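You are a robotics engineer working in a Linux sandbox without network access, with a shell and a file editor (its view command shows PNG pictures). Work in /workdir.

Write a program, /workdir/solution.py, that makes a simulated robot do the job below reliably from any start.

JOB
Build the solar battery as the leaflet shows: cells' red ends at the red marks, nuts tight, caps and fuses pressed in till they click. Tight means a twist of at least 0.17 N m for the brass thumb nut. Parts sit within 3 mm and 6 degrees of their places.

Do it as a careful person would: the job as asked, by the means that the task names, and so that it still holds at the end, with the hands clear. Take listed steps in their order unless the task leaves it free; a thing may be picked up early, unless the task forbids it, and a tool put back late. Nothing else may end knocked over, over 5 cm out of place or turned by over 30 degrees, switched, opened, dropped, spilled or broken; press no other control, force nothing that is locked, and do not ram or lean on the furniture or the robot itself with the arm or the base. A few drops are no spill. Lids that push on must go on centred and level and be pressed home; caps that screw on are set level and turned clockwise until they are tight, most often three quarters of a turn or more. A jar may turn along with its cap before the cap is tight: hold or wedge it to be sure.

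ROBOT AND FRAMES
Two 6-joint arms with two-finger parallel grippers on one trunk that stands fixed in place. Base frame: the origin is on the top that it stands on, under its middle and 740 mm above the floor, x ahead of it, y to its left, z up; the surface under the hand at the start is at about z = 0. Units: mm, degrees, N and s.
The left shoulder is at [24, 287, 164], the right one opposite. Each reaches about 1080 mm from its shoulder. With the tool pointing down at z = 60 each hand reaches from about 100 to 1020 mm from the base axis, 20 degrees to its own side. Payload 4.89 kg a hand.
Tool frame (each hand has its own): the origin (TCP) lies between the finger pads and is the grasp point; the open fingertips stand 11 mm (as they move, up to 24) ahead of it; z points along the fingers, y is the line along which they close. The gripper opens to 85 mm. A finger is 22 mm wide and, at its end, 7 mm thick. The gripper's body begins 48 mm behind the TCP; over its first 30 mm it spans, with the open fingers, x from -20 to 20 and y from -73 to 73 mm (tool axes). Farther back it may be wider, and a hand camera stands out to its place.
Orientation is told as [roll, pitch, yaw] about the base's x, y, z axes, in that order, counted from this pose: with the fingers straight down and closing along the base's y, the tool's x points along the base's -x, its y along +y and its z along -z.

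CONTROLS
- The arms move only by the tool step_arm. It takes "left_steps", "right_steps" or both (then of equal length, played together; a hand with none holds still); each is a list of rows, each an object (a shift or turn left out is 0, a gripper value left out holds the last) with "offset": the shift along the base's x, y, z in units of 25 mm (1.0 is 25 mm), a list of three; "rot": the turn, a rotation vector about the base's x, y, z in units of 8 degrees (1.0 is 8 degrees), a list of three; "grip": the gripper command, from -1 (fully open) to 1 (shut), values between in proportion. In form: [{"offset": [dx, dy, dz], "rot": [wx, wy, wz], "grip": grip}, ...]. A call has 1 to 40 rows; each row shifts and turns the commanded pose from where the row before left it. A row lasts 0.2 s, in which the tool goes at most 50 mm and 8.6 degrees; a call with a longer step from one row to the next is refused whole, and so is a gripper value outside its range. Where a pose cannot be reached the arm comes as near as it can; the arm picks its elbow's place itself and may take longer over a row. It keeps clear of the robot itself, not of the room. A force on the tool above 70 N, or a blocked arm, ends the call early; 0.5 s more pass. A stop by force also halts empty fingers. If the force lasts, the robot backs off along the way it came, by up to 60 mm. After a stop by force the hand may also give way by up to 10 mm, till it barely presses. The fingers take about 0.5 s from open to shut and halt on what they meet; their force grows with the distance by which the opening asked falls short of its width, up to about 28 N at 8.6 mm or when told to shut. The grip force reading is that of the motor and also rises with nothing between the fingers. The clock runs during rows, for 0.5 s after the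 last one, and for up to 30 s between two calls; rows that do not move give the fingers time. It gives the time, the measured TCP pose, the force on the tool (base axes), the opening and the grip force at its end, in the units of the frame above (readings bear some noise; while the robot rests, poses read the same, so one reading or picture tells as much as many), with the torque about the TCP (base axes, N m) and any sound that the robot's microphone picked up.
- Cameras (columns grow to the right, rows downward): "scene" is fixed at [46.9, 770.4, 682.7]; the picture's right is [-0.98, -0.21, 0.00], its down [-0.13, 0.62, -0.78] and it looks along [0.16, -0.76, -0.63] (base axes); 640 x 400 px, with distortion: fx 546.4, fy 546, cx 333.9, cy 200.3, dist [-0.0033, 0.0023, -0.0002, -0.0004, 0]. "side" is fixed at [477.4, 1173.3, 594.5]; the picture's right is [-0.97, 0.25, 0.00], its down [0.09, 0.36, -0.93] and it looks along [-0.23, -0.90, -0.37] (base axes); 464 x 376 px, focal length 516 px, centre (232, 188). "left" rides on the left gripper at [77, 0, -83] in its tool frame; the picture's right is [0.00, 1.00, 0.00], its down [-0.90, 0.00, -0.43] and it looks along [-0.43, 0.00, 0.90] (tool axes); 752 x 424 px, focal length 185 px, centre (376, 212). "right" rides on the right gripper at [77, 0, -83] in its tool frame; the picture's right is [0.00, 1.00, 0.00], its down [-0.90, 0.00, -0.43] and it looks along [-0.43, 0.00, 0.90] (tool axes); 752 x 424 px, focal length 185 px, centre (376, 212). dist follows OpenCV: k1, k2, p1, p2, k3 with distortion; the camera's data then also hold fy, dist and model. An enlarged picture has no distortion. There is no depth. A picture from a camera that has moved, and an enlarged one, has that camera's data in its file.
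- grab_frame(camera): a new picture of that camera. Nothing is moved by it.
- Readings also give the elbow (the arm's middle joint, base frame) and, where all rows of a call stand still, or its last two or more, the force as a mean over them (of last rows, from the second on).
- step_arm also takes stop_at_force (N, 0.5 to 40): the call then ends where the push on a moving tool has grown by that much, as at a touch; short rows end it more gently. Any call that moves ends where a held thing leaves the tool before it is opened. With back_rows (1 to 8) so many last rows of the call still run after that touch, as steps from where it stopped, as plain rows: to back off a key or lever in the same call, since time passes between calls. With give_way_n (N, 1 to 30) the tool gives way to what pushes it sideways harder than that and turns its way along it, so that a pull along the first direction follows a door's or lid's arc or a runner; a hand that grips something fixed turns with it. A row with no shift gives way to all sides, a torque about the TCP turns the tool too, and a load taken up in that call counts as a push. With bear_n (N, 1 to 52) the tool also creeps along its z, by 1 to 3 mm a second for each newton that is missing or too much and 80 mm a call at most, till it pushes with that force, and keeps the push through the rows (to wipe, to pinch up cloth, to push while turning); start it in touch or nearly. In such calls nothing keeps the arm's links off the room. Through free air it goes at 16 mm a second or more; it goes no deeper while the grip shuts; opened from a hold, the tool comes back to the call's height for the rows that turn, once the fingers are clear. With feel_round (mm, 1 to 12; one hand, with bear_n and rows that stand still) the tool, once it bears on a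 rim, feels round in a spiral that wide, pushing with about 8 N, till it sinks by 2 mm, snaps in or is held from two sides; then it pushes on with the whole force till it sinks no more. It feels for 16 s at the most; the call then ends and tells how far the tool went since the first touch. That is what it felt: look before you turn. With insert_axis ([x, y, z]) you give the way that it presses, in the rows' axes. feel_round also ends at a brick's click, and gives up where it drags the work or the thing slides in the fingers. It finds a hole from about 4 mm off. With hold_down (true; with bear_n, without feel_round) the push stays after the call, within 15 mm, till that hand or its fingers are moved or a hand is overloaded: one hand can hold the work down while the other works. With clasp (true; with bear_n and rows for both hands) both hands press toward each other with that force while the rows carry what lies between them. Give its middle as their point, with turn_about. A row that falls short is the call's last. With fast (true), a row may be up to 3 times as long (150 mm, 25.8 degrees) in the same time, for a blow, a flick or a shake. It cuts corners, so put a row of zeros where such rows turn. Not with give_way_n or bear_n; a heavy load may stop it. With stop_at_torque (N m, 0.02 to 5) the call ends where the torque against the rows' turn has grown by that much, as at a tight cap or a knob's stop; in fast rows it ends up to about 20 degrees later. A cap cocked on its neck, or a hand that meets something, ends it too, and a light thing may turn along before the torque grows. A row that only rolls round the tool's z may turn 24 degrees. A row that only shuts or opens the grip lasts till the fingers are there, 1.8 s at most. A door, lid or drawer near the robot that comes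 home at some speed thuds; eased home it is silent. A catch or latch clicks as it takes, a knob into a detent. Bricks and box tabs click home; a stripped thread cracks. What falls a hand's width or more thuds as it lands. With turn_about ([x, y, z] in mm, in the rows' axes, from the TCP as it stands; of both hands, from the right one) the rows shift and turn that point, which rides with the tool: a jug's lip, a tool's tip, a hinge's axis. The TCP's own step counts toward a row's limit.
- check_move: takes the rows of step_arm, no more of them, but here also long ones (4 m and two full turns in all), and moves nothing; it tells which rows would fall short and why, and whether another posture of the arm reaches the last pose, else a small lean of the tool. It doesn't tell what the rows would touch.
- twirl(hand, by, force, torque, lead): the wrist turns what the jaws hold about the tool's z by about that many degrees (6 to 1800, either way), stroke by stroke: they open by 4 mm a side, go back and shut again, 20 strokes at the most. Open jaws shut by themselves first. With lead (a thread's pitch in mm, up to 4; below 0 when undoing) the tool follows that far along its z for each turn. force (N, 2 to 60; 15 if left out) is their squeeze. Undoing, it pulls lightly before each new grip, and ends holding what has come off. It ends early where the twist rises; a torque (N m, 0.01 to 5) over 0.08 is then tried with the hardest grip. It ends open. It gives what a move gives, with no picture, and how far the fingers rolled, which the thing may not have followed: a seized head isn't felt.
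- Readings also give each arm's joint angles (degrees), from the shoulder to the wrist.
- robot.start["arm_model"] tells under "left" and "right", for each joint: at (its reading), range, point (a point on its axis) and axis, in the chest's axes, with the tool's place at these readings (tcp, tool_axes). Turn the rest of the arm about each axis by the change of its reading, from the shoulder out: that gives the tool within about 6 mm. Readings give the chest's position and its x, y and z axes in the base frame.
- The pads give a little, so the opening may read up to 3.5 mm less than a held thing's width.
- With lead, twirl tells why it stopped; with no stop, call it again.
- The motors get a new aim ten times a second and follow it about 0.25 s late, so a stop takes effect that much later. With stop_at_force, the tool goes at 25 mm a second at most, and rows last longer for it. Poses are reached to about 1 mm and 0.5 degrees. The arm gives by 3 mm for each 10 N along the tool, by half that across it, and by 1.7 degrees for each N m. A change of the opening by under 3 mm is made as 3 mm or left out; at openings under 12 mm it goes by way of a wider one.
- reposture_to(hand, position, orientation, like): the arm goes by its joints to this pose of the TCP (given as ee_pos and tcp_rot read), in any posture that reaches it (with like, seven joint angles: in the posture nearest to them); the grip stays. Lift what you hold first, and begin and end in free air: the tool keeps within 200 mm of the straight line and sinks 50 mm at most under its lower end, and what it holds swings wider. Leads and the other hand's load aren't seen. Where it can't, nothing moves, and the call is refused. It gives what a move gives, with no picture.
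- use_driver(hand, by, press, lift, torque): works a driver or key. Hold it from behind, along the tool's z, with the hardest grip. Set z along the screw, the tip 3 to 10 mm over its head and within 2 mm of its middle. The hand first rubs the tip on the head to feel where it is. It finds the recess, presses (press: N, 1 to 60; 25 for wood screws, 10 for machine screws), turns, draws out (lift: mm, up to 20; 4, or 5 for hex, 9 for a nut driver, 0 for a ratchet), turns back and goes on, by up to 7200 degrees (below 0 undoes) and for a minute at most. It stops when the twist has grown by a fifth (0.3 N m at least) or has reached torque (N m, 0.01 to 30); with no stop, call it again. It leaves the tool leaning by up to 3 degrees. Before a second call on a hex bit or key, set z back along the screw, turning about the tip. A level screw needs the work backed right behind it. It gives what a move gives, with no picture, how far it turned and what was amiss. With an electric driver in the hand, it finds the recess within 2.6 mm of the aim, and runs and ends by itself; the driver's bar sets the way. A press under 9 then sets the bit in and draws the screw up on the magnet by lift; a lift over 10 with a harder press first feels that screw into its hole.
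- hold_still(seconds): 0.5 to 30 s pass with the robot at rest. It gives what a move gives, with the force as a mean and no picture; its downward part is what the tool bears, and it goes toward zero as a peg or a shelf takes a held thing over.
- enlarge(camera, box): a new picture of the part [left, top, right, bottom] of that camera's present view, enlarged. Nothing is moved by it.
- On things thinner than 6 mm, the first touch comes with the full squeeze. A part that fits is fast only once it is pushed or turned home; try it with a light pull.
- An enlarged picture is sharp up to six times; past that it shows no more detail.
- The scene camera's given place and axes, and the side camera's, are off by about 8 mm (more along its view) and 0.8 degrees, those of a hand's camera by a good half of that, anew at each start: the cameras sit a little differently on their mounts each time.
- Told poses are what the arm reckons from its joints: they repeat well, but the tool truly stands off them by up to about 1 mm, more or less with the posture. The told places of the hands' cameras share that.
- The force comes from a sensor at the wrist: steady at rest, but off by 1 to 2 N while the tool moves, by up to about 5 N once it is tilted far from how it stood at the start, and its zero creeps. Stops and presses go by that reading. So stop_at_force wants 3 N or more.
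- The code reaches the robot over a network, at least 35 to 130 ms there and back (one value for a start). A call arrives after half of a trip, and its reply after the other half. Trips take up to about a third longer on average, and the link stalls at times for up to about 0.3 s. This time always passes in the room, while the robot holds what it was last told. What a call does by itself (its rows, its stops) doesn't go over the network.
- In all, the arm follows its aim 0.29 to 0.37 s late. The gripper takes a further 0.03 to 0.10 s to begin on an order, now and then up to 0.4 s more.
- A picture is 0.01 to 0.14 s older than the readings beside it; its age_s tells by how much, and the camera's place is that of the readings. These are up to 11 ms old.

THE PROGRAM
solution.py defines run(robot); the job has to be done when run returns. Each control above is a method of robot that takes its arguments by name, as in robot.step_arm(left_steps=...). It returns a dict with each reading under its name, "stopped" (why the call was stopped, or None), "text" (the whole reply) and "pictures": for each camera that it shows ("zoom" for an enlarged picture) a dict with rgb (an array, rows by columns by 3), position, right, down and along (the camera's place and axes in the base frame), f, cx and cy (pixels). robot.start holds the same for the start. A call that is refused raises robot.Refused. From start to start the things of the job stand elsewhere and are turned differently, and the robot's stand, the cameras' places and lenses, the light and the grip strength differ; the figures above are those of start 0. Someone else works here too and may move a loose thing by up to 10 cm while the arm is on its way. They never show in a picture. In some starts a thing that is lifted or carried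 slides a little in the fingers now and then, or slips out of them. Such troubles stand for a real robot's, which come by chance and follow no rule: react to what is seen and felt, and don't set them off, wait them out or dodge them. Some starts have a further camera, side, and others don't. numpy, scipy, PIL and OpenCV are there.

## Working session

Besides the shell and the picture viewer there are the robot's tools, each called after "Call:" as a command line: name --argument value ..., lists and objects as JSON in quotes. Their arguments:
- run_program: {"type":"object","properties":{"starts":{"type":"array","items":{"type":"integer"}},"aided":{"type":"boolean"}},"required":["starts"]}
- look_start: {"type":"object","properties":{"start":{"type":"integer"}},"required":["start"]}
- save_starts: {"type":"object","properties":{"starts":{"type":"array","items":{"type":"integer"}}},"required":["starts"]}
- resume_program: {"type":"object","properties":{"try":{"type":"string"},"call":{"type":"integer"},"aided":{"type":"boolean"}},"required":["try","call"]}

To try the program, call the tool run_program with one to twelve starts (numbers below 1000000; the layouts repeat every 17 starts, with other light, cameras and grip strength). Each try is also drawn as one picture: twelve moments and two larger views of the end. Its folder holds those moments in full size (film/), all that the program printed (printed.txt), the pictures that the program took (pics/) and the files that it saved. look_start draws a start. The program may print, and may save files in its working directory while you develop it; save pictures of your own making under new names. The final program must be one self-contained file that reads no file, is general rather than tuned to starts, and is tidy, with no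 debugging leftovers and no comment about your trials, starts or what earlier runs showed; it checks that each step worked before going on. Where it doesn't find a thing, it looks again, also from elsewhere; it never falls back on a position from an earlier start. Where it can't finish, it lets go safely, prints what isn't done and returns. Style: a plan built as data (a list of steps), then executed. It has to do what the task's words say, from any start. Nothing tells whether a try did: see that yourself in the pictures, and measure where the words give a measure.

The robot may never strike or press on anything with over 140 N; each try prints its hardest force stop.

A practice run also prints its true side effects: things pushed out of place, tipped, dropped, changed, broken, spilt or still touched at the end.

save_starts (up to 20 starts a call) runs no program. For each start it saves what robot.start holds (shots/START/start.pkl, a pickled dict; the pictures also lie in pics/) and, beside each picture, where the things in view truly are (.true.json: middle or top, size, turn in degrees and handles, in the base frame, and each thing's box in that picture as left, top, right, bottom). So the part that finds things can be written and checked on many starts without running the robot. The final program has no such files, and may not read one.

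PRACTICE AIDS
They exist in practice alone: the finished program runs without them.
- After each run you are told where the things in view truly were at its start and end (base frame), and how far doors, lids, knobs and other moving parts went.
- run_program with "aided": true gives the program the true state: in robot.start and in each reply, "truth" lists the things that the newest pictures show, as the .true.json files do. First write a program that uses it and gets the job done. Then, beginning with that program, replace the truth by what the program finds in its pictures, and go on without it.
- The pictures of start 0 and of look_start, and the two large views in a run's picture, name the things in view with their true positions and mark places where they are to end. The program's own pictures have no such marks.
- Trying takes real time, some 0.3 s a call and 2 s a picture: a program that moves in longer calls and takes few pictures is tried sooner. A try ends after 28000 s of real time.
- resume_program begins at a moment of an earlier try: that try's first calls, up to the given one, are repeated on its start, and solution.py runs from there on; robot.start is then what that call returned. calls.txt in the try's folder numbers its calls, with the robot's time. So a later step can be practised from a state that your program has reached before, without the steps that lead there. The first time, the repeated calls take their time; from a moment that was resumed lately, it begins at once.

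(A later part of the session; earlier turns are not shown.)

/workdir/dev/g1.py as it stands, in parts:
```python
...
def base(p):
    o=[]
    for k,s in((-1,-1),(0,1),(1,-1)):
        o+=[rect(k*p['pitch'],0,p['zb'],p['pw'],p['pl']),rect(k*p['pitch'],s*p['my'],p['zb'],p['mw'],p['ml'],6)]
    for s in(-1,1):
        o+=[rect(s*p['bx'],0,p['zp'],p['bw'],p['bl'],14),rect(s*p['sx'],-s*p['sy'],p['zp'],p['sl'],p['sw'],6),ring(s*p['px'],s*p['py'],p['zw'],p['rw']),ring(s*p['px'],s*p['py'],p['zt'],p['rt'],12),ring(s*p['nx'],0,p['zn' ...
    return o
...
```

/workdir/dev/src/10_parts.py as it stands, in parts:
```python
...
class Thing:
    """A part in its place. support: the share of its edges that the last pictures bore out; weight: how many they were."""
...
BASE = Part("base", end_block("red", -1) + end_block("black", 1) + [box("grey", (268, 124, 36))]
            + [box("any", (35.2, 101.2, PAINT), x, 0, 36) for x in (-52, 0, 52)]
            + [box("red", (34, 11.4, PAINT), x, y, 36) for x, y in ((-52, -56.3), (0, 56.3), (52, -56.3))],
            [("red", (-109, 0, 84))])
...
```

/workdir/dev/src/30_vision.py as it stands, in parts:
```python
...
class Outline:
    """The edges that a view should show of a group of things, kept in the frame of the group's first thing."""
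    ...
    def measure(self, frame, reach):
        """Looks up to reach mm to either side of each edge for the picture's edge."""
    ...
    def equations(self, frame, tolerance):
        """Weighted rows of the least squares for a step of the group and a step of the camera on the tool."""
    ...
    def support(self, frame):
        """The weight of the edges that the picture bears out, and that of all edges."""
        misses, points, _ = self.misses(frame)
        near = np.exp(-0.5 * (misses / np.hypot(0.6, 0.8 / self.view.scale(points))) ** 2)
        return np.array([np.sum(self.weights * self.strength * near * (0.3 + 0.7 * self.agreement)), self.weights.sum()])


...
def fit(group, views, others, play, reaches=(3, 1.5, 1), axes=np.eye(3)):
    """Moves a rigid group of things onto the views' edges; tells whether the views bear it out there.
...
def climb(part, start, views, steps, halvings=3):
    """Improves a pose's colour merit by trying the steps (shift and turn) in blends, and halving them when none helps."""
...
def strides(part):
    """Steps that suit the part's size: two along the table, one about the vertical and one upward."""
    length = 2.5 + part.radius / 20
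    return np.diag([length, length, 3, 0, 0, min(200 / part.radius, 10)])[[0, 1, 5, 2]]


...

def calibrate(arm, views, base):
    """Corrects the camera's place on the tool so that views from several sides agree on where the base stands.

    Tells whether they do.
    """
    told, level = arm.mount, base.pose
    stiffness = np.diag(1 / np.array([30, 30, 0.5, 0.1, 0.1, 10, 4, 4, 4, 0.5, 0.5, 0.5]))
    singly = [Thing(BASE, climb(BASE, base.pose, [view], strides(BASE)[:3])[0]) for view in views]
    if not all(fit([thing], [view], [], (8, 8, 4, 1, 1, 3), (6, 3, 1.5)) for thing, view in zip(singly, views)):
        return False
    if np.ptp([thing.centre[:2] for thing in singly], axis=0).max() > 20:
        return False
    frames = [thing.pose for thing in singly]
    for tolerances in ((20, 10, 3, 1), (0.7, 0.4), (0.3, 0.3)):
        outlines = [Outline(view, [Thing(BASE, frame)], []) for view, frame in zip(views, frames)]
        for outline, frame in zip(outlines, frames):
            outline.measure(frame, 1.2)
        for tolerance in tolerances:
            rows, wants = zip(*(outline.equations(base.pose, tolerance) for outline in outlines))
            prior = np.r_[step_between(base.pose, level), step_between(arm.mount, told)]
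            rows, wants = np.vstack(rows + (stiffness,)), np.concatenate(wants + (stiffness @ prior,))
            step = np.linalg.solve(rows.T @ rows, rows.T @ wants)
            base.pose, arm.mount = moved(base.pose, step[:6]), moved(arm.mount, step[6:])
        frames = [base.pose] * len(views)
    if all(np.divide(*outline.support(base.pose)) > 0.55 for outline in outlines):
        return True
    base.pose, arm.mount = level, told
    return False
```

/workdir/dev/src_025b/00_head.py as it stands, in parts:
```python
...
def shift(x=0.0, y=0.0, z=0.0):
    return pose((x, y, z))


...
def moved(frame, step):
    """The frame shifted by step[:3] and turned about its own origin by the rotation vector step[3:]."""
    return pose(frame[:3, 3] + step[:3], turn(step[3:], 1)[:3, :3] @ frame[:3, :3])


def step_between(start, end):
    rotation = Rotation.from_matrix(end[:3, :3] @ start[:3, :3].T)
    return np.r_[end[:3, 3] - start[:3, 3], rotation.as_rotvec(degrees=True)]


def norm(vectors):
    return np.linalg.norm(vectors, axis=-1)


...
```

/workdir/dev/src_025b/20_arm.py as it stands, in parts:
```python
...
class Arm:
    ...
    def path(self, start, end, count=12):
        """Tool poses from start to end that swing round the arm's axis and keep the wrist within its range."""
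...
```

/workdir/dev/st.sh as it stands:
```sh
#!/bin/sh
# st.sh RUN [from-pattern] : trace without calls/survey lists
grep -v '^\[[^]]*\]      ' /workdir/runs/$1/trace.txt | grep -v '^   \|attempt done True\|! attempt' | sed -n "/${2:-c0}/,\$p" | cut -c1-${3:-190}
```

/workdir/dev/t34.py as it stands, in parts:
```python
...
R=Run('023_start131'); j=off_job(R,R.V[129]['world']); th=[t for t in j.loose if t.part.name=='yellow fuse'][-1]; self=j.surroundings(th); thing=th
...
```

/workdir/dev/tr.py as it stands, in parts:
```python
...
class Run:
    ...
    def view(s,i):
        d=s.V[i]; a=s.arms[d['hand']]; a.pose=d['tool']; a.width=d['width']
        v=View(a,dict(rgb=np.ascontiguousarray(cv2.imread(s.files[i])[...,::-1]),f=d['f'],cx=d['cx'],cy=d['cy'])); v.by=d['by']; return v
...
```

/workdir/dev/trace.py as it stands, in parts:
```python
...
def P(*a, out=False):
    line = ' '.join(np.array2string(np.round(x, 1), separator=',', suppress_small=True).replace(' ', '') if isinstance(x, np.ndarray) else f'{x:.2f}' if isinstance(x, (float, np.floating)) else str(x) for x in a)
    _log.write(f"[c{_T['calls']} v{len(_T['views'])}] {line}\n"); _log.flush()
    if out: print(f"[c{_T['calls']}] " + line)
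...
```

View /workdir/view/m.png

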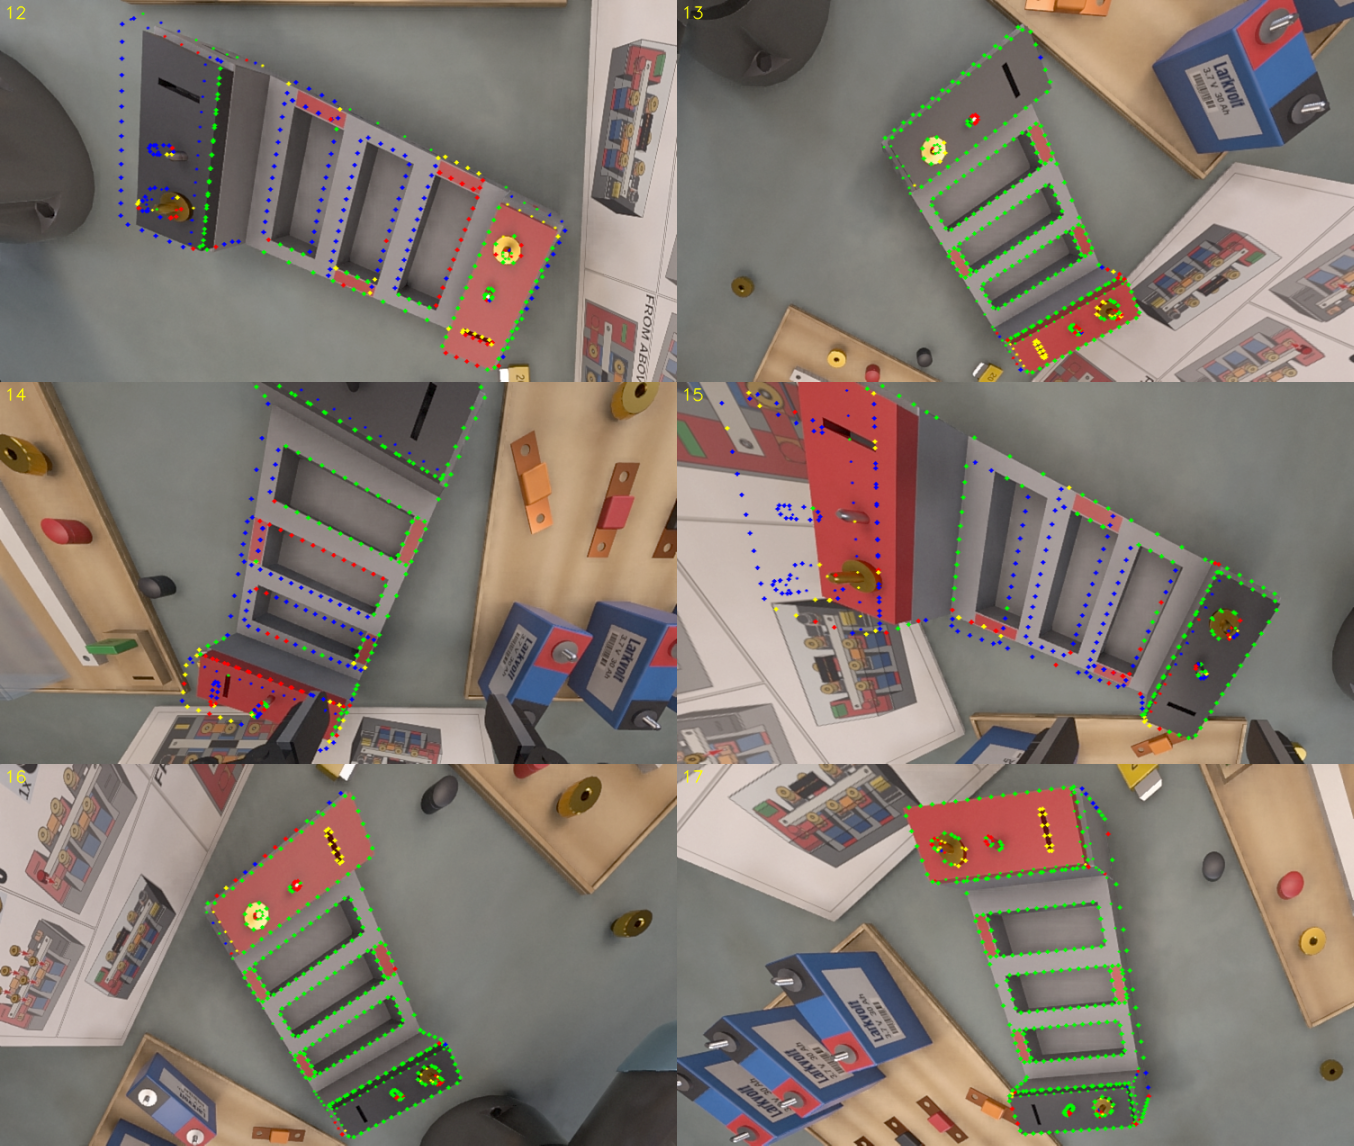

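```bash
cd /workdir/dev && python3 - <<'E'
import re
s=open('src/30_vision.py').read()
i=s.index('def calibrate(arm, views, base):')
s=s[:i]+'''def base_as_seen(view, frame):
    """The base where one view puts it, allowing for a camera that is nearer or farther than told."""
    best = Thing(BASE, frame)
    for height in (0, -8, 8, -16, 16):
        thing = Thing(BASE, climb(BASE, shift(z=height) @ frame, [view], strides(BASE)[:3])[0])
        fit([thing], [view], [], (8, 8, 6, 1, 1, 3), (6, 4, 3, 1.5))
        best = max(best, thing, key=lambda each: each.support)
        if best.support > 0.75:
            break
    return best


def calibrate(arm, views, base):
    """Corrects the camera's place on the tool so that views from several sides agree on where the base stands.

    Tells whether they do.
    """
    told, level = arm.mount, base.pose
    stiffness = np.diag(1 / np.array([30, 30, 0.5, 0.1, 0.1, 10, 4, 4, 8, 0.5, 0.5, 0.5]))
    singly = {view: base_as_seen(view, base.pose) for view in views}
    frames = {view: thing.pose for view, thing in singly.items() if thing.support > 0.6}
    if len(frames) < 3:
        return False
    for tolerances in ((20, 10, 3, 1), (0.7, 0.4), (0.3, 0.3)):
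        outlines = [Outline(view, [Thing(BASE, frame)], []) for view, frame in frames.items()]
        for outline in outlines:
            outline.measure(frames[outline.view], 1.2)
        for tolerance in tolerances:
            rows, wants = zip(*(outline.equations(base.pose, tolerance) for outline in outlines))
            prior = np.r_[step_between(base.pose, level), step_between(arm.mount, told)]
            rows, wants = np.vstack(rows + (stiffness,)), np.concatenate(wants + (stiffness @ prior,))
            step = np.linalg.solve(rows.T @ rows, rows.T @ wants)
            base.pose, arm.mount = moved(base.pose, step[:6]), moved(arm.mount, step[6:])
        frames = dict.fromkeys(views, base.pose)
    agreed = all(np.divide(*each.support(base.pose)) > max(0.5, singly[each.view].support - 0.15) for each in outlines)
    if agreed and norm(step_between(told, arm.mount) / [16, 16, 30, 2.5, 2.5, 2.5]) < 1:
        return True
    base.pose, arm.mount = level, told
    return False
'''
open('src/30_vision.py','w').write(s)
E
cat > t45.py <<'E'
"""calibration benchmark: all recorded sets, as told and with a large extra mount error"""
from tr import *
import os
from multiprocessing import Pool
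def one(n):
    try: R=Run(n)
    except Exception: return []
    out=[]; i=0; rng=np.random.default_rng(len(n)+int(n.split('start')[1]))
    while i<len(R.V)-5:
        if all(v['by']=='calibrate' and v['hand']==R.V[i]['hand'] for v in R.V[i:i+6]) and not R.V[i]['world']['mounted'] and len(out)<3:
            V=[R.view(k) for k in range(i,i+6)]; arm=V[0].arm; w=R.V[i]['world']; told=w['mounts'][arm.name]
            arm.mount=told; base=Thing(BASE,w['base']); t=time.time(); ok=calibrate(arm,V,base); m=arm.mount; t=time.time()-t
            line=f'{n} {i} {arm.name} {ok} {step_between(told,m).round(1)} {t:.1f}s'
            if ok:
                e=np.r_[rng.normal(size=3)*3.5+rng.choice([-1,1])*rng.uniform(10,18)*np.array([-.43,0,.9]),rng.normal(size=3)*.5]
                arm.mount=moved(m,e); b2=Thing(BASE,moved(base.pose,rng.normal(size=6)*[4,4,0,0,0,1])); ok2=calibrate(arm,V,b2); d=step_between(m,arm.mount)
                line+=f' | {ok2} {e[:3].round()} {norm(d[:3]):.2f} {norm(d[3:]):.2f}'
            out.append(line); i+=6
        else: i+=1
    return out
names=[os.path.basename(p) for g in sys.argv[1:] for p in sorted(glob.glob('/workdir/runs/'+g))]
with Pool(2) as P:
    for o in P.imap(one,names):
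        for l in o: print(l,flush=True)
E
timeout 570 python3 t45.py '026_*' '022_*' '023_*' 2>&1 | cut -c1-150
```

```text
026_start135 12 right True [ 5.   0.2  0.   0.3 -0.1 -0.3] 0.6s | True [-12.   2.  15.] 0.07 0.01
026_start135 18 left True [ 3.2  1.6 -4.5  0.5  0.3  0.1] 0.6s | True [-8. -2. 12.] 0.04 0.01
026_start136 12 right True [ 0.2 -0.8 -3.8  0.2  0.1 -0.1] 0.5s | True [ 6. -3. -4.] 0.12 0.02
026_start136 18 left True [-0.4  0.2 -6.9  0.2  0.1  0.2] 0.6s | True [-4. -4.  4.] 0.05 0.01
026_start137 12 left True [  4.3   2.7 -13.2   0.7   0.   -0.5] 0.7s | True [-0. -0. 10.] 0.03 0.00
026_start137 24 left True [  3.4   2.4 -13.2   0.7   0.2  -0.5] 0.6s | True [-4.  4. 13.] 0.05 0.00
026_start137 38 left True [  4.8   2.7 -13.    0.7  -0.1  -0.5] 0.7s | True [  5.  -2. -14.] 0.08 0.02
026_start139 12 right True [ 0.8  6.2 -0.4 -0.1 -0.4  0. ] 0.6s | True [ -1.  -4. -16.] 0.08 0.01
026_start139 18 left True [ 1.8  1.5 -3.4 -0.2  0.6  0.4] 0.6s | True [-5.  3. 14.] 0.13 0.02
026_start143 8 right True [ 3.2 -3.8 -0.5  0.1  0.4  0.3] 0.6s | True [  7.  -5. -12.] 0.11 0.01
026_start143 14 left True [-2.2 -1.5  8.  -0.1 -0.3  0.2] 0.6s | True [-6.  3.  9.] 0.03 0.00
026_start147 12 right True [-5.3  3.1 13.1 -0.5  0.5  0.4] 0.9s | True [-10.  -4.  19.] 0.11 0.02
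026_start147 30 right True [-4.9  3.1 12.7 -0.6  0.4  0.4] 0.7s | True [ 1.  5. -6.] 0.07 0.01
026_start147 48 right True [-5.1  3.  12.5 -0.5  0.5  0.3] 0.7s | True [ 10.  -2. -16.] 0.09 0.01
022_start101 12 right True [-0.6  1.4 -4.2 -0.1 -0.1 -0.5] 0.6s | False [ 11.   2. -13.] 17.07 1.76
022_start101 18 left True [-1.6 -2.5  1.4  0.4 -0.1 -0.3] 0.6s | True [-6. -5.  8.] 0.03 0.00
022_start102 12 right True [-9.2  0.4  7.5  0.1  0.4  0.6] 0.6s | True [  3.   1. -17.] 0.12 0.01
022_start102 18 left True [ 1.1 -3.3  3.3 -0.2  0.4 -0.1] 0.5s | True [-7. -6.  6.] 0.03 0.00
022_start103 10 left False [ 0.  0.  0. -0.  0. -0.] 0.9s
022_start105 12 right True [ 2.   7.   3.7  0.1 -0.4  0.6] 0.6s | True [-6.  3.  8.] 0.06 0.01
022_start105 18 left True [ 3.8  1.5 -2.1  0.7 -0.  -0.1] 0.5s | True [  4.   3. -13.] 0.10 0.02
022_start107 12 right True [-2.9 -0.7  4.   0.3  0.1  0.2] 0.5s | True [-10.   6.  12.] 0.09 0.02
022_start107 18 left True [ 2.3 -2.3 -8.2 -0.6  0.1  0.2] 0.6s | True [  0.  -3. -10.] 0.06 0.01
022_start109 8 right True [-2.6 -1.5 -0.6 -0.1  0.3 -0. ] 0.5s | True [-7. -2. 14.] 0.07 0.01
022_start109 14 left True [-2.3  4.3 -0.3  0.   0.   0.2] 0.6s | True [-3. -3.  3.] 0.05 0.01
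022_start113 12 right True [-4.1 -1.5  2.   0.2 -0.4 -0.1] 0.6s | False [-13.  -9.   9.] 18.77 0.78
022_start113 18 left True [ 0.3 -0.5  0.3 -0.1  0.1 -0.1] 0.6s | True [  3.   1. -10.] 0.04 0.00
022_start116 12 right True [-0.1 -2.8  1.2  0.1 -0.2 -0.5] 0.5s | True [  6.  -6. -12.] 0.06 0.01
022_start116 18 left True [ 2.6 -2.7 -1.5  0.4 -0.2  0.5] 0.6s | True [ -1.  -0. -14.] 0.08 0.01
023_start120 10 left True [ 0.5  0.1 -1.4  0.3 -0.4  0.2] 0.6s | True [-6.  1.  9.] 0.06 0.00
023_start121 12 right True [-1.7  0.9 -1.2  0.2  0.4  0.4] 0.6s | True [-11.   0.   9.] 0.09 0.01
023_start121 18 left True [ 2.2  1.5  6.9  0.  -0.4  0.3] 0.6s | True [ 0. -0. 12.] 0.11 0.01
023_start123 12 right True [-0.4  2.  -4.7  0.5  0.   0.3] 0.6s | True [  6.   1. -11.] 0.08 0.01
023_start123 18 left True [-2.5 -2.  -2.1 -0.6  0.2 -0.1] 0.6s | True [-12.   4.   5.] 0.14 0.03
023_start124 12 right True [ 0.5 -4.3  1.6  0.1  0.3 -0.4] 0.5s | True [  7.  -6. -10.] 0.07 0.01
023_start124 18 left True [-3.8  0.8 -4.5 -0.2  0.   0.4] 0.6s | True [  0.   0. -16.] 0.11 0.01
023_start125 12 right True [ 1.8 -1.2 -4.5 -0.6 -0.1  0.2] 0.5s | True [  3.  -3. -15.] 0.09 0.01
023_start125 18 left True [-1.6 -2.3 -6.6  0.6 -0.8  0.1] 0.5s | True [-2. -9.  8.] 0.09 0.01
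023_start127 12 right True [ 3.1 -0.9 -0.8  0.6 -0.3  0.4] 0.6s | True [  5.  -5. -17.] 0.08 0.01
023_start127 18 left True [ 4.2  3.5 -6.4  0.3 -0.1 -0.1] 0.5s | True [  9.   2. -17.] 0.11 0.02
023_start128 12 right True [-1.1  0.1  4.8  0.4 -0.3 -0. ] 0.6s | True [  2.   6. -17.] 0.06 0.01
023_start128 18 left True [-0.5 -1.4  1.4 -0.   0.1  0.1] 0.5s | True [11. -6. -7.] 0.08 0.01
023_start129 12 right True [ 0.5 -4.4 -5.6 -0.2  0.5  0. ] 0.6s | True [-10.   6.  13.] 0.08 0.01
023_start129 18 left True [ 1.4 -2.4  0.9  0.2 -0.6  0.2] 0.6s | True [ 12.  -0. -18.] 0.11 0.01
023_start131 12 right True [-1.8 -2.1 -1.3 -0.2 -0.1  0.1] 0.6s | True [-11.   5.  14.] 0.06 0.01
023_start131 18 left True [ 3.2  0.3 -4.4  0.3  0.3  0. ] 0.6s | False [-14.   3.  14.] 20.19 0.79
023_start132 12 right True [ 0.5  4.7 -9.8 -0.5  0.1  0.1] 0.6s | True [  3.  -2. -12.] 0.05 0.01
023_start132 18 left True [  0.    2.6 -10.    0.6  -0.2   0. ] 0.6s | True [  6.   3. -12.] 0.06 0.01
023_start132 36 left True [ -0.6   2.5 -10.4   0.6  -0.1   0. ] 0.6s | True [  7.   3. -18.] 0.09 0.01
023_start133 12 right True [ 0.6 -3.1  3.4  0.1  0.1 -0.2] 0.5s | True [-12.   1.   8.] 0.10 0.02
023_start133 18 left True [-6.1 -1.2 13.3  0.3 -0.2 -0.5] 0.5s | True [  5.   0. -10.] 0.08 0.00
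023_start134 12 right True [-4.7 -0.4  6.9  0.1 -0.  -0.4] 0.6s | True [  6.  -0. -17.] 0.10 0.01
023_start134 18 left True [-2.4  7.3  1.9  0.3 -0.1  0.1] 0.6s | True [  9.  -6. -13.] 0.08 0.00
```

```bash
cd /workdir/dev && grep -n "BALL_RADII\|\.balls(\|gaps(" src/*.py *.py | cut -c1-190; grep -n "line_up the left hand met" -B6 -A8 ../runs/026_start147/trace.txt | head -40 | cut -c1-250; grep -h "leant\|rammed\|touched" ../runs/02[236]_*/trace.txt | sed 's/.* w [0-9.]* //' | sed 's/up to.*//' | sort | uniq -c | sort -rn | head; grep -l "leant" ../runs/02[2346]_*/trace.txt
```

```text
src/20_arm.py:5:BALL_RADII = np.r_[[radius for count, radius in LINK_BALLS for _ in range(count)], HAND_BALLS[:, 3]]
src/20_arm.py:9:def gaps(balls, others, mine=slice(None), theirs=slice(None)):
src/20_arm.py:14:    return (apart - BALL_RADII[mine, None] - BALL_RADII[theirs]).min((-1, -2))
src/20_arm.py:85:        """The middles of balls that fill the arm and the hand at each tool pose; their radii are BALL_RADII."""
src/30_vision.py:405:    rays, balls = unit(points - eye), arm.balls(tool[None])[0, links] - eye
src/30_vision.py:407:    behind_arm = (norm(along[..., None] * rays[:, None] - balls) < BALL_RADII[links] - 5).any(1)
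src/40_room.py:106:            free = arm.posture(stands)[2] & (self.leeway(arm, arm.balls(stands)) >= 5)
src/40_room.py:114:        limb, radii = balls[:, LIMB], BALL_RADII[LIMB]
src/40_room.py:115:        return np.min([gaps(balls, balls, HAND, TRUNK) - 20,
src/40_room.py:124:        return np.array([gaps(balls, stand, OUTER) - 28 for stand in other.balls(self.stands[other])])
src/40_room.py:129:        balls = arm.balls(tools)
src/40_room.py:150:        room = np.minimum(self.passing(arm, arm.balls(np.array(tools))).min(1), 25)
src/40_room.py:291:        return (self.coarse.headroom(arm.balls(tools)[:, WRIST])[0] - BALL_RADII[WRIST]).min(1)
e30.py:14:        print(p, rot, chk(L, tool), job.room.leeway(L, L.balls(tool[None])), job.room.passing(L, L.balls(tool[None])).ravel())
e30.py:18:        print(p, rot, chk(Rr, tool), job.room.leeway(Rr, Rr.balls(tool[None])), job.room.passing(Rr, Rr.balls(tool[None])).ravel())
e31.py:20:        ang, corners, ok = L.posture(tool[None]); balls = L.balls(tool[None]); g = gaps(balls, balls, HAND, TRUNK)[0]
fs2.py:8:balls=a.balls(T); g=gaps(balls,balls,HAND,TRUNK); span=norm(c[:,5]-a.root)
147-[c257 v74]      l step_ 3 {'stop_at_force': 8} [449.8,324.3,132.5] [-0.1,-0.1,0.2] F [-0.1,0.2,0.9] w 50.50
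148-[c259 v75]      l step_ 9 {'stop_at_force': 6} [449.6,324.7,88.5] [0.1,0.3,-0.3] F [-0.1,0.3,1.2] w 50.50
149-[c260 v75]      l step_ 1  [449.5,324.6,88.6] [0.1,0.2,-0.3] F [0.,0.3,0.8] w 34.00
150-[c260 v75]   picked cell(450.0,325.0,51.1 t0 y-90 q0.87) w 34.00
151-[c261 v75]      l step_ 2  [448.9,324.5,108.8] [0.1,0.3,-0.3] F [-0.3,0.3,-4.8] w 34.00
152-[c263 v75]      l step_ 37 {'stop_at_force': 10} [281.1,-112.6,128.8] [0.2,0.2,-0.3] F [0.2,0.6,-4.8] w 34.00 stopped in row 32 (left hand): FORCE; the commanded pose now lies on the row's line, as far along as the tool got
153:[c263 v75]   ! line_up the left hand met something on its way
154-[c263 v75]   ! attempt the left hand met something on its way
155-[c263 v75] == last cell
156-[c264 v75]      l step_ 4  [280.4,-112.4,206.] [0.2,0.3,-0.3] F [0.,0.9,-4.8] w 34.00
157-[c266 v75]      l step_ 37 {'stop_at_force': 10} [449.6,324.7,206.3] [0.3,-0.2,0.1] F [-0.4,0.3,-4.2] w 34.00
158-[c267 v75]      l step_ 22 {'stop_at_force': 8} [450.3,325.4,103.4] [0.,-0.3,0.1] F [-1.3,1.7,2.6] w 34.00
159-[c268 v75]      l step_ 12 {'stop_at_force': 4} [449.4,325.2,103.2] [0.2,0.1,0.1] F [-0.3,0.4,-2.4] w 34.00 stopped in row 3 (left hand): FORCE; the commanded pose now lies on the row's line, as far along as the tool got
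160-[c269 v75]      l step_ 1  [449.7,325.2,103.2] [0.3,0.3,0.2] F [-0.7,-0.3,0.5] w 38.90
161-[c270 v75]      l step_ 3  [449.5,325.,156.6] [0.3,0.3,0.2] F [0.4,0.6,0.6] w 38.90
     44 the right upper arm leant on something, 
     11 the left upper arm leant on something, 
../runs/022_start103/trace.txt
../runs/026_start135/trace.txt
../runs/026_start136/trace.txt
../runs/026_start147/trace.txt
```

```bash
cd /workdir/dev && for s in 135 136 139 143; do echo "--- $s"; ./st.sh 026_start$s "c0" 170 | grep -B3 -A3 "  ! " | grep -v guard | head -48; done | cut -c1-170 | head -90
```

```text
--- 135
[c197 v50]   inspect red busbar(324.9,214.6,10.6 t0 y0 q0.82) -> red busbar(325.0,215.0,11.4 t0 y-0 q0.88) cpu1.6
[c197 v50]   choose left cost 0.75  lean 0.05 0.01 open 35.00 to [363.9,-127.3,88.5] cpu0.1
[c203 v51]   picked red busbar(325.1,215.2,11.2 t1 y0 q0.91) w 18.90
[c206 v51]   ! line_up what was held has slipped out
[c206 v51] == red busbar
[c207 v51]   seek red busbar(489.5,28.2,31.0 t1 y-54 q0.91)
[c216 v53]   inspect red busbar(489.5,28.2,5.3 t1 y-54 q0.91) -> red busbar(491.7,42.1,4.8 t0 y132 q0.91) cpu0.6
--
[c224 v55]   inspect red busbar(491.7,42.1,4.8 t0 y132 q0.91) -> red busbar(491.2,43.1,5.0 t0 y133 q0.90) cpu0.5
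[c224 v55]   choose left cost 0.75  lean 0.09 0.01 open 35.00 to [363.9,-127.3,88.5] cpu0.1
[c230 v56]   picked red busbar(491.6,43.0,5.0 t1 y133 q0.85) w 18.90
[c233 v56]   ! line_up what was held has slipped out
[c233 v56] == red busbar
[c234 v56]   seek red busbar(455.8,-89.0,37.3 t1 y120 q0.85)
[c243 v58]   inspect red busbar(455.8,-89.0,5.5 t1 y120 q0.85) -> red busbar(463.6,-85.9,5.2 t0 y121 q0.86) cpu0.6
--
[c261 v62]   line_up base [-0.5,0.2,-0.6,-0.,0.,0.] 0.78 inhand [0.1,-0.1,-0.,0.,0.,-0.] 0.67 tool [363.7,-126.3,115.1]
[c272 v64]   check [-0.2,-0.4,0.2,0.,0.,-0.2] 0.87 base [0.1,0.7,0.2,0.1,-0.1,0.1] 0.79
[c272 v64] == nut 1
[c286 v68]   ! inspect the thumb nut is not where it was
[c286 v68] == nut 1
[c292 v70]   inspect thumb nut(291.9,-260.7,16.3 t0 y13 q0.78) -> thumb nut(291.5,-260.2,15.4 t0 y2 q0.86) cpu1.3
[c292 v70]   choose right cost 0.01  lean 0.00 0.05 open 39.20 to [362.6,-100.5,90.4] cpu0.5
[c298 v71]   picked thumb nut(291.2,-260.4,15.4 t0 y2 q0.86) w 24.00
[c301 v71]   ! line_up what was held has slipped out
[c301 v71] == nut 1
[c302 v71]   seek thumb nut(351.5,-258.4,43.3 t1 y2 q0.86)
[c309 v73]   inspect thumb nut(351.5,-258.4,24.1 t1 y2 q0.86) -> thumb nut(335.2,-275.7,17.0 t85 y-4 q0.75) cpu4.4
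--
[c417 v93]   choose right cost 0.07  lean 0.10 0.02 open 32.00 to [328.,-50.3,71.8] cpu0.1
[c426 v94]   ! line_up the right hand met something on its way
[c443 v98]   seek done 0
[c483 v110] survey cpu35 base(328.1,-50.9,50.6 t0 y92 q0.72) back 544.00 3 
[c489 v112]   choose right cost 0.07  lean 0.09 0.00 open 32.00 to [328.1,-50.9,71.2] cpu0.1
[c498 v113]   ! line_up the right hand met something on its way
[c510 v115]   choose right cost 0.07  lean 0.07 0.00 open 32.00 to [328.1,-50.9,71.2] cpu0.1
[c519 v116]   ! line_up the right hand met something on its way
[c531 v118]   choose right cost 0.07  lean 0.06 0.00 open 32.00 to [328.1,-50.9,71.2] cpu0.1
[c540 v119]   ! line_up the right hand met something on its way
[c552 v121]   choose right cost 0.07  lean 0.09 0.00 open 32.00 to [328.1,-50.9,71.2] cpu0.1
[c561 v122]   ! line_up the right hand met something on its way
[c573 v124]   choose right cost 0.07  lean 0.06 0.00 open 32.00 to [328.1,-50.9,71.2] cpu0.1
[c582 v125]   ! line_up the right hand met something on its way
[c594 v127]   choose right cost 0.07  lean 0.07 0.00 open 32.00 to [328.1,-50.9,71.2] cpu0.1
[c603 v128]   ! line_up the right hand met something on its way
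[c615 v130]   choose right cost 0.07  lean 0.07 0.00 open 32.00 to [328.1,-50.9,71.2] cpu0.1
[c624 v131]   ! line_up the right hand met something on its way
[c636 v133]   choose right cost 0.07  lean 0.07 0.00 open 32.00 to [328.1,-50.9,71.2] cpu0.1
--- 136
[c272 v63]   inspect red cap(343.9,-259.7,16.1 t0 y0 q0.88) -> red cap(343.9,-259.7,15.1 t0 y-0 q0.87) cpu0.5
[c272 v63]   choose right cost 0.44  lean 0.01 0.01 open 36.00 to [320.7,59.7,90.9] cpu0.7
[c278 v64]   picked red cap(344.0,-259.6,15.1 t0 y0 q0.89) w 19.80
[c281 v64]   ! line_up what was held has slipped out
[c281 v64] == red cap
[c282 v64]   seek red cap(193.5,-93.2,34.6 t0 y29 q0.89)
[c289 v66]   inspect red cap(193.5,-93.2,8.8 t0 y29 q0.89) -> red cap(194.0,-106.2,9.5 t0 y15 q0.97) cpu0.5
--
[c468 v88]   choose right cost 0.06  lean 0.05 0.04 open 32.00 to [342.7,-47.4,70.8] cpu0.1
[c477 v89]   ! line_up the right hand met something on its way
[c490 v91]   choose right cost 0.12  lean 0.55 0.04 open 32.00 to [342.7,-47.4,70.8] cpu0.1
[c499 v92]   ! line_up the right hand met something on its way
[c511 v94]   choose right cost 0.06  lean 0.04 0.04 open 32.00 to [342.7,-47.4,70.8] cpu0.1
[c520 v95]   ! line_up the right hand met something on its way
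[c532 v97]   choose right cost 0.06  lean 0.08 0.04 open 32.00 to [342.7,-47.4,70.8] cpu0.1
[c539 v98]   ! line_up what was held has slipped out
--
[c552 v102]   choose right cost 0.06  lean 0.05 0.04 open 32.00 to [342.7,-47.4,70.8] cpu0.1
[c561 v103]   ! line_up the right hand met something on its way
[c573 v105]   choose right cost 0.06  lean 0.06 0.04 open 32.00 to [342.7,-47.4,70.8] cpu0.1
[c582 v106]   ! line_up the right hand met something on its way
[c594 v108]   choose right cost 0.06  lean 0.05 0.04 open 32.00 to [342.7,-47.4,70.8] cpu0.1
[c603 v109]   ! line_up the right hand met something on its way
[c615 v111]   choose right cost 0.06  lean 0.12 0.04 open 32.00 to [342.7,-47.4,70.8] cpu0.1
[c624 v112]   ! line_up the right hand met something on its way
[c636 v114]   choose right cost 0.06  lean 0.08 0.04 open 32.00 to [342.7,-47.4,70.8] cpu0.1
[c645 v115]   ! line_up the right hand met something on its way
[c657 v117]   choose right cost 0.06  lean 0.12 0.04 open 32.00 to [342.7,-47.4,70.8] cpu0.1
[c666 v118]   ! line_up the right hand met something on its way
[c678 v120]   choose right cost 0.06  lean 0.08 0.04 open 32.00 to [342.7,-47.4,70.8] cpu0.1
[c687 v121]   ! line_up the right hand met something on its way
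[c699 v123]   choose right cost 0.06  lean 0.10 0.04 open 32.00 to [342.7,-47.4,70.8] cpu0.1
[c708 v124]   ! line_up the right hand met something on its way
[c720 v126]   choose right cost 0.06  lean 0.05 0.04 open 32.00 to [342.7,-47.4,70.8] cpu0.1
[c729 v127]   ! line_up the right hand met something on its way
[c741 v129]   choose right cost 0.06  lean 0.08 0.04 open 32.00 to [342.7,-47.4,70.8] cpu0.1
[c750 v130]   ! line_up the right hand met something on its way
[c758 v130] real 1859 cpu 81 MB 175 robot 1657.60
--- 139
[c111 v32]   inspect cell(449.0,244.6,52.4 t0 y-90 q0.68) -> cell(449.1,245.0,50.8 t0 y-90 q0.73) cpu0.8
```

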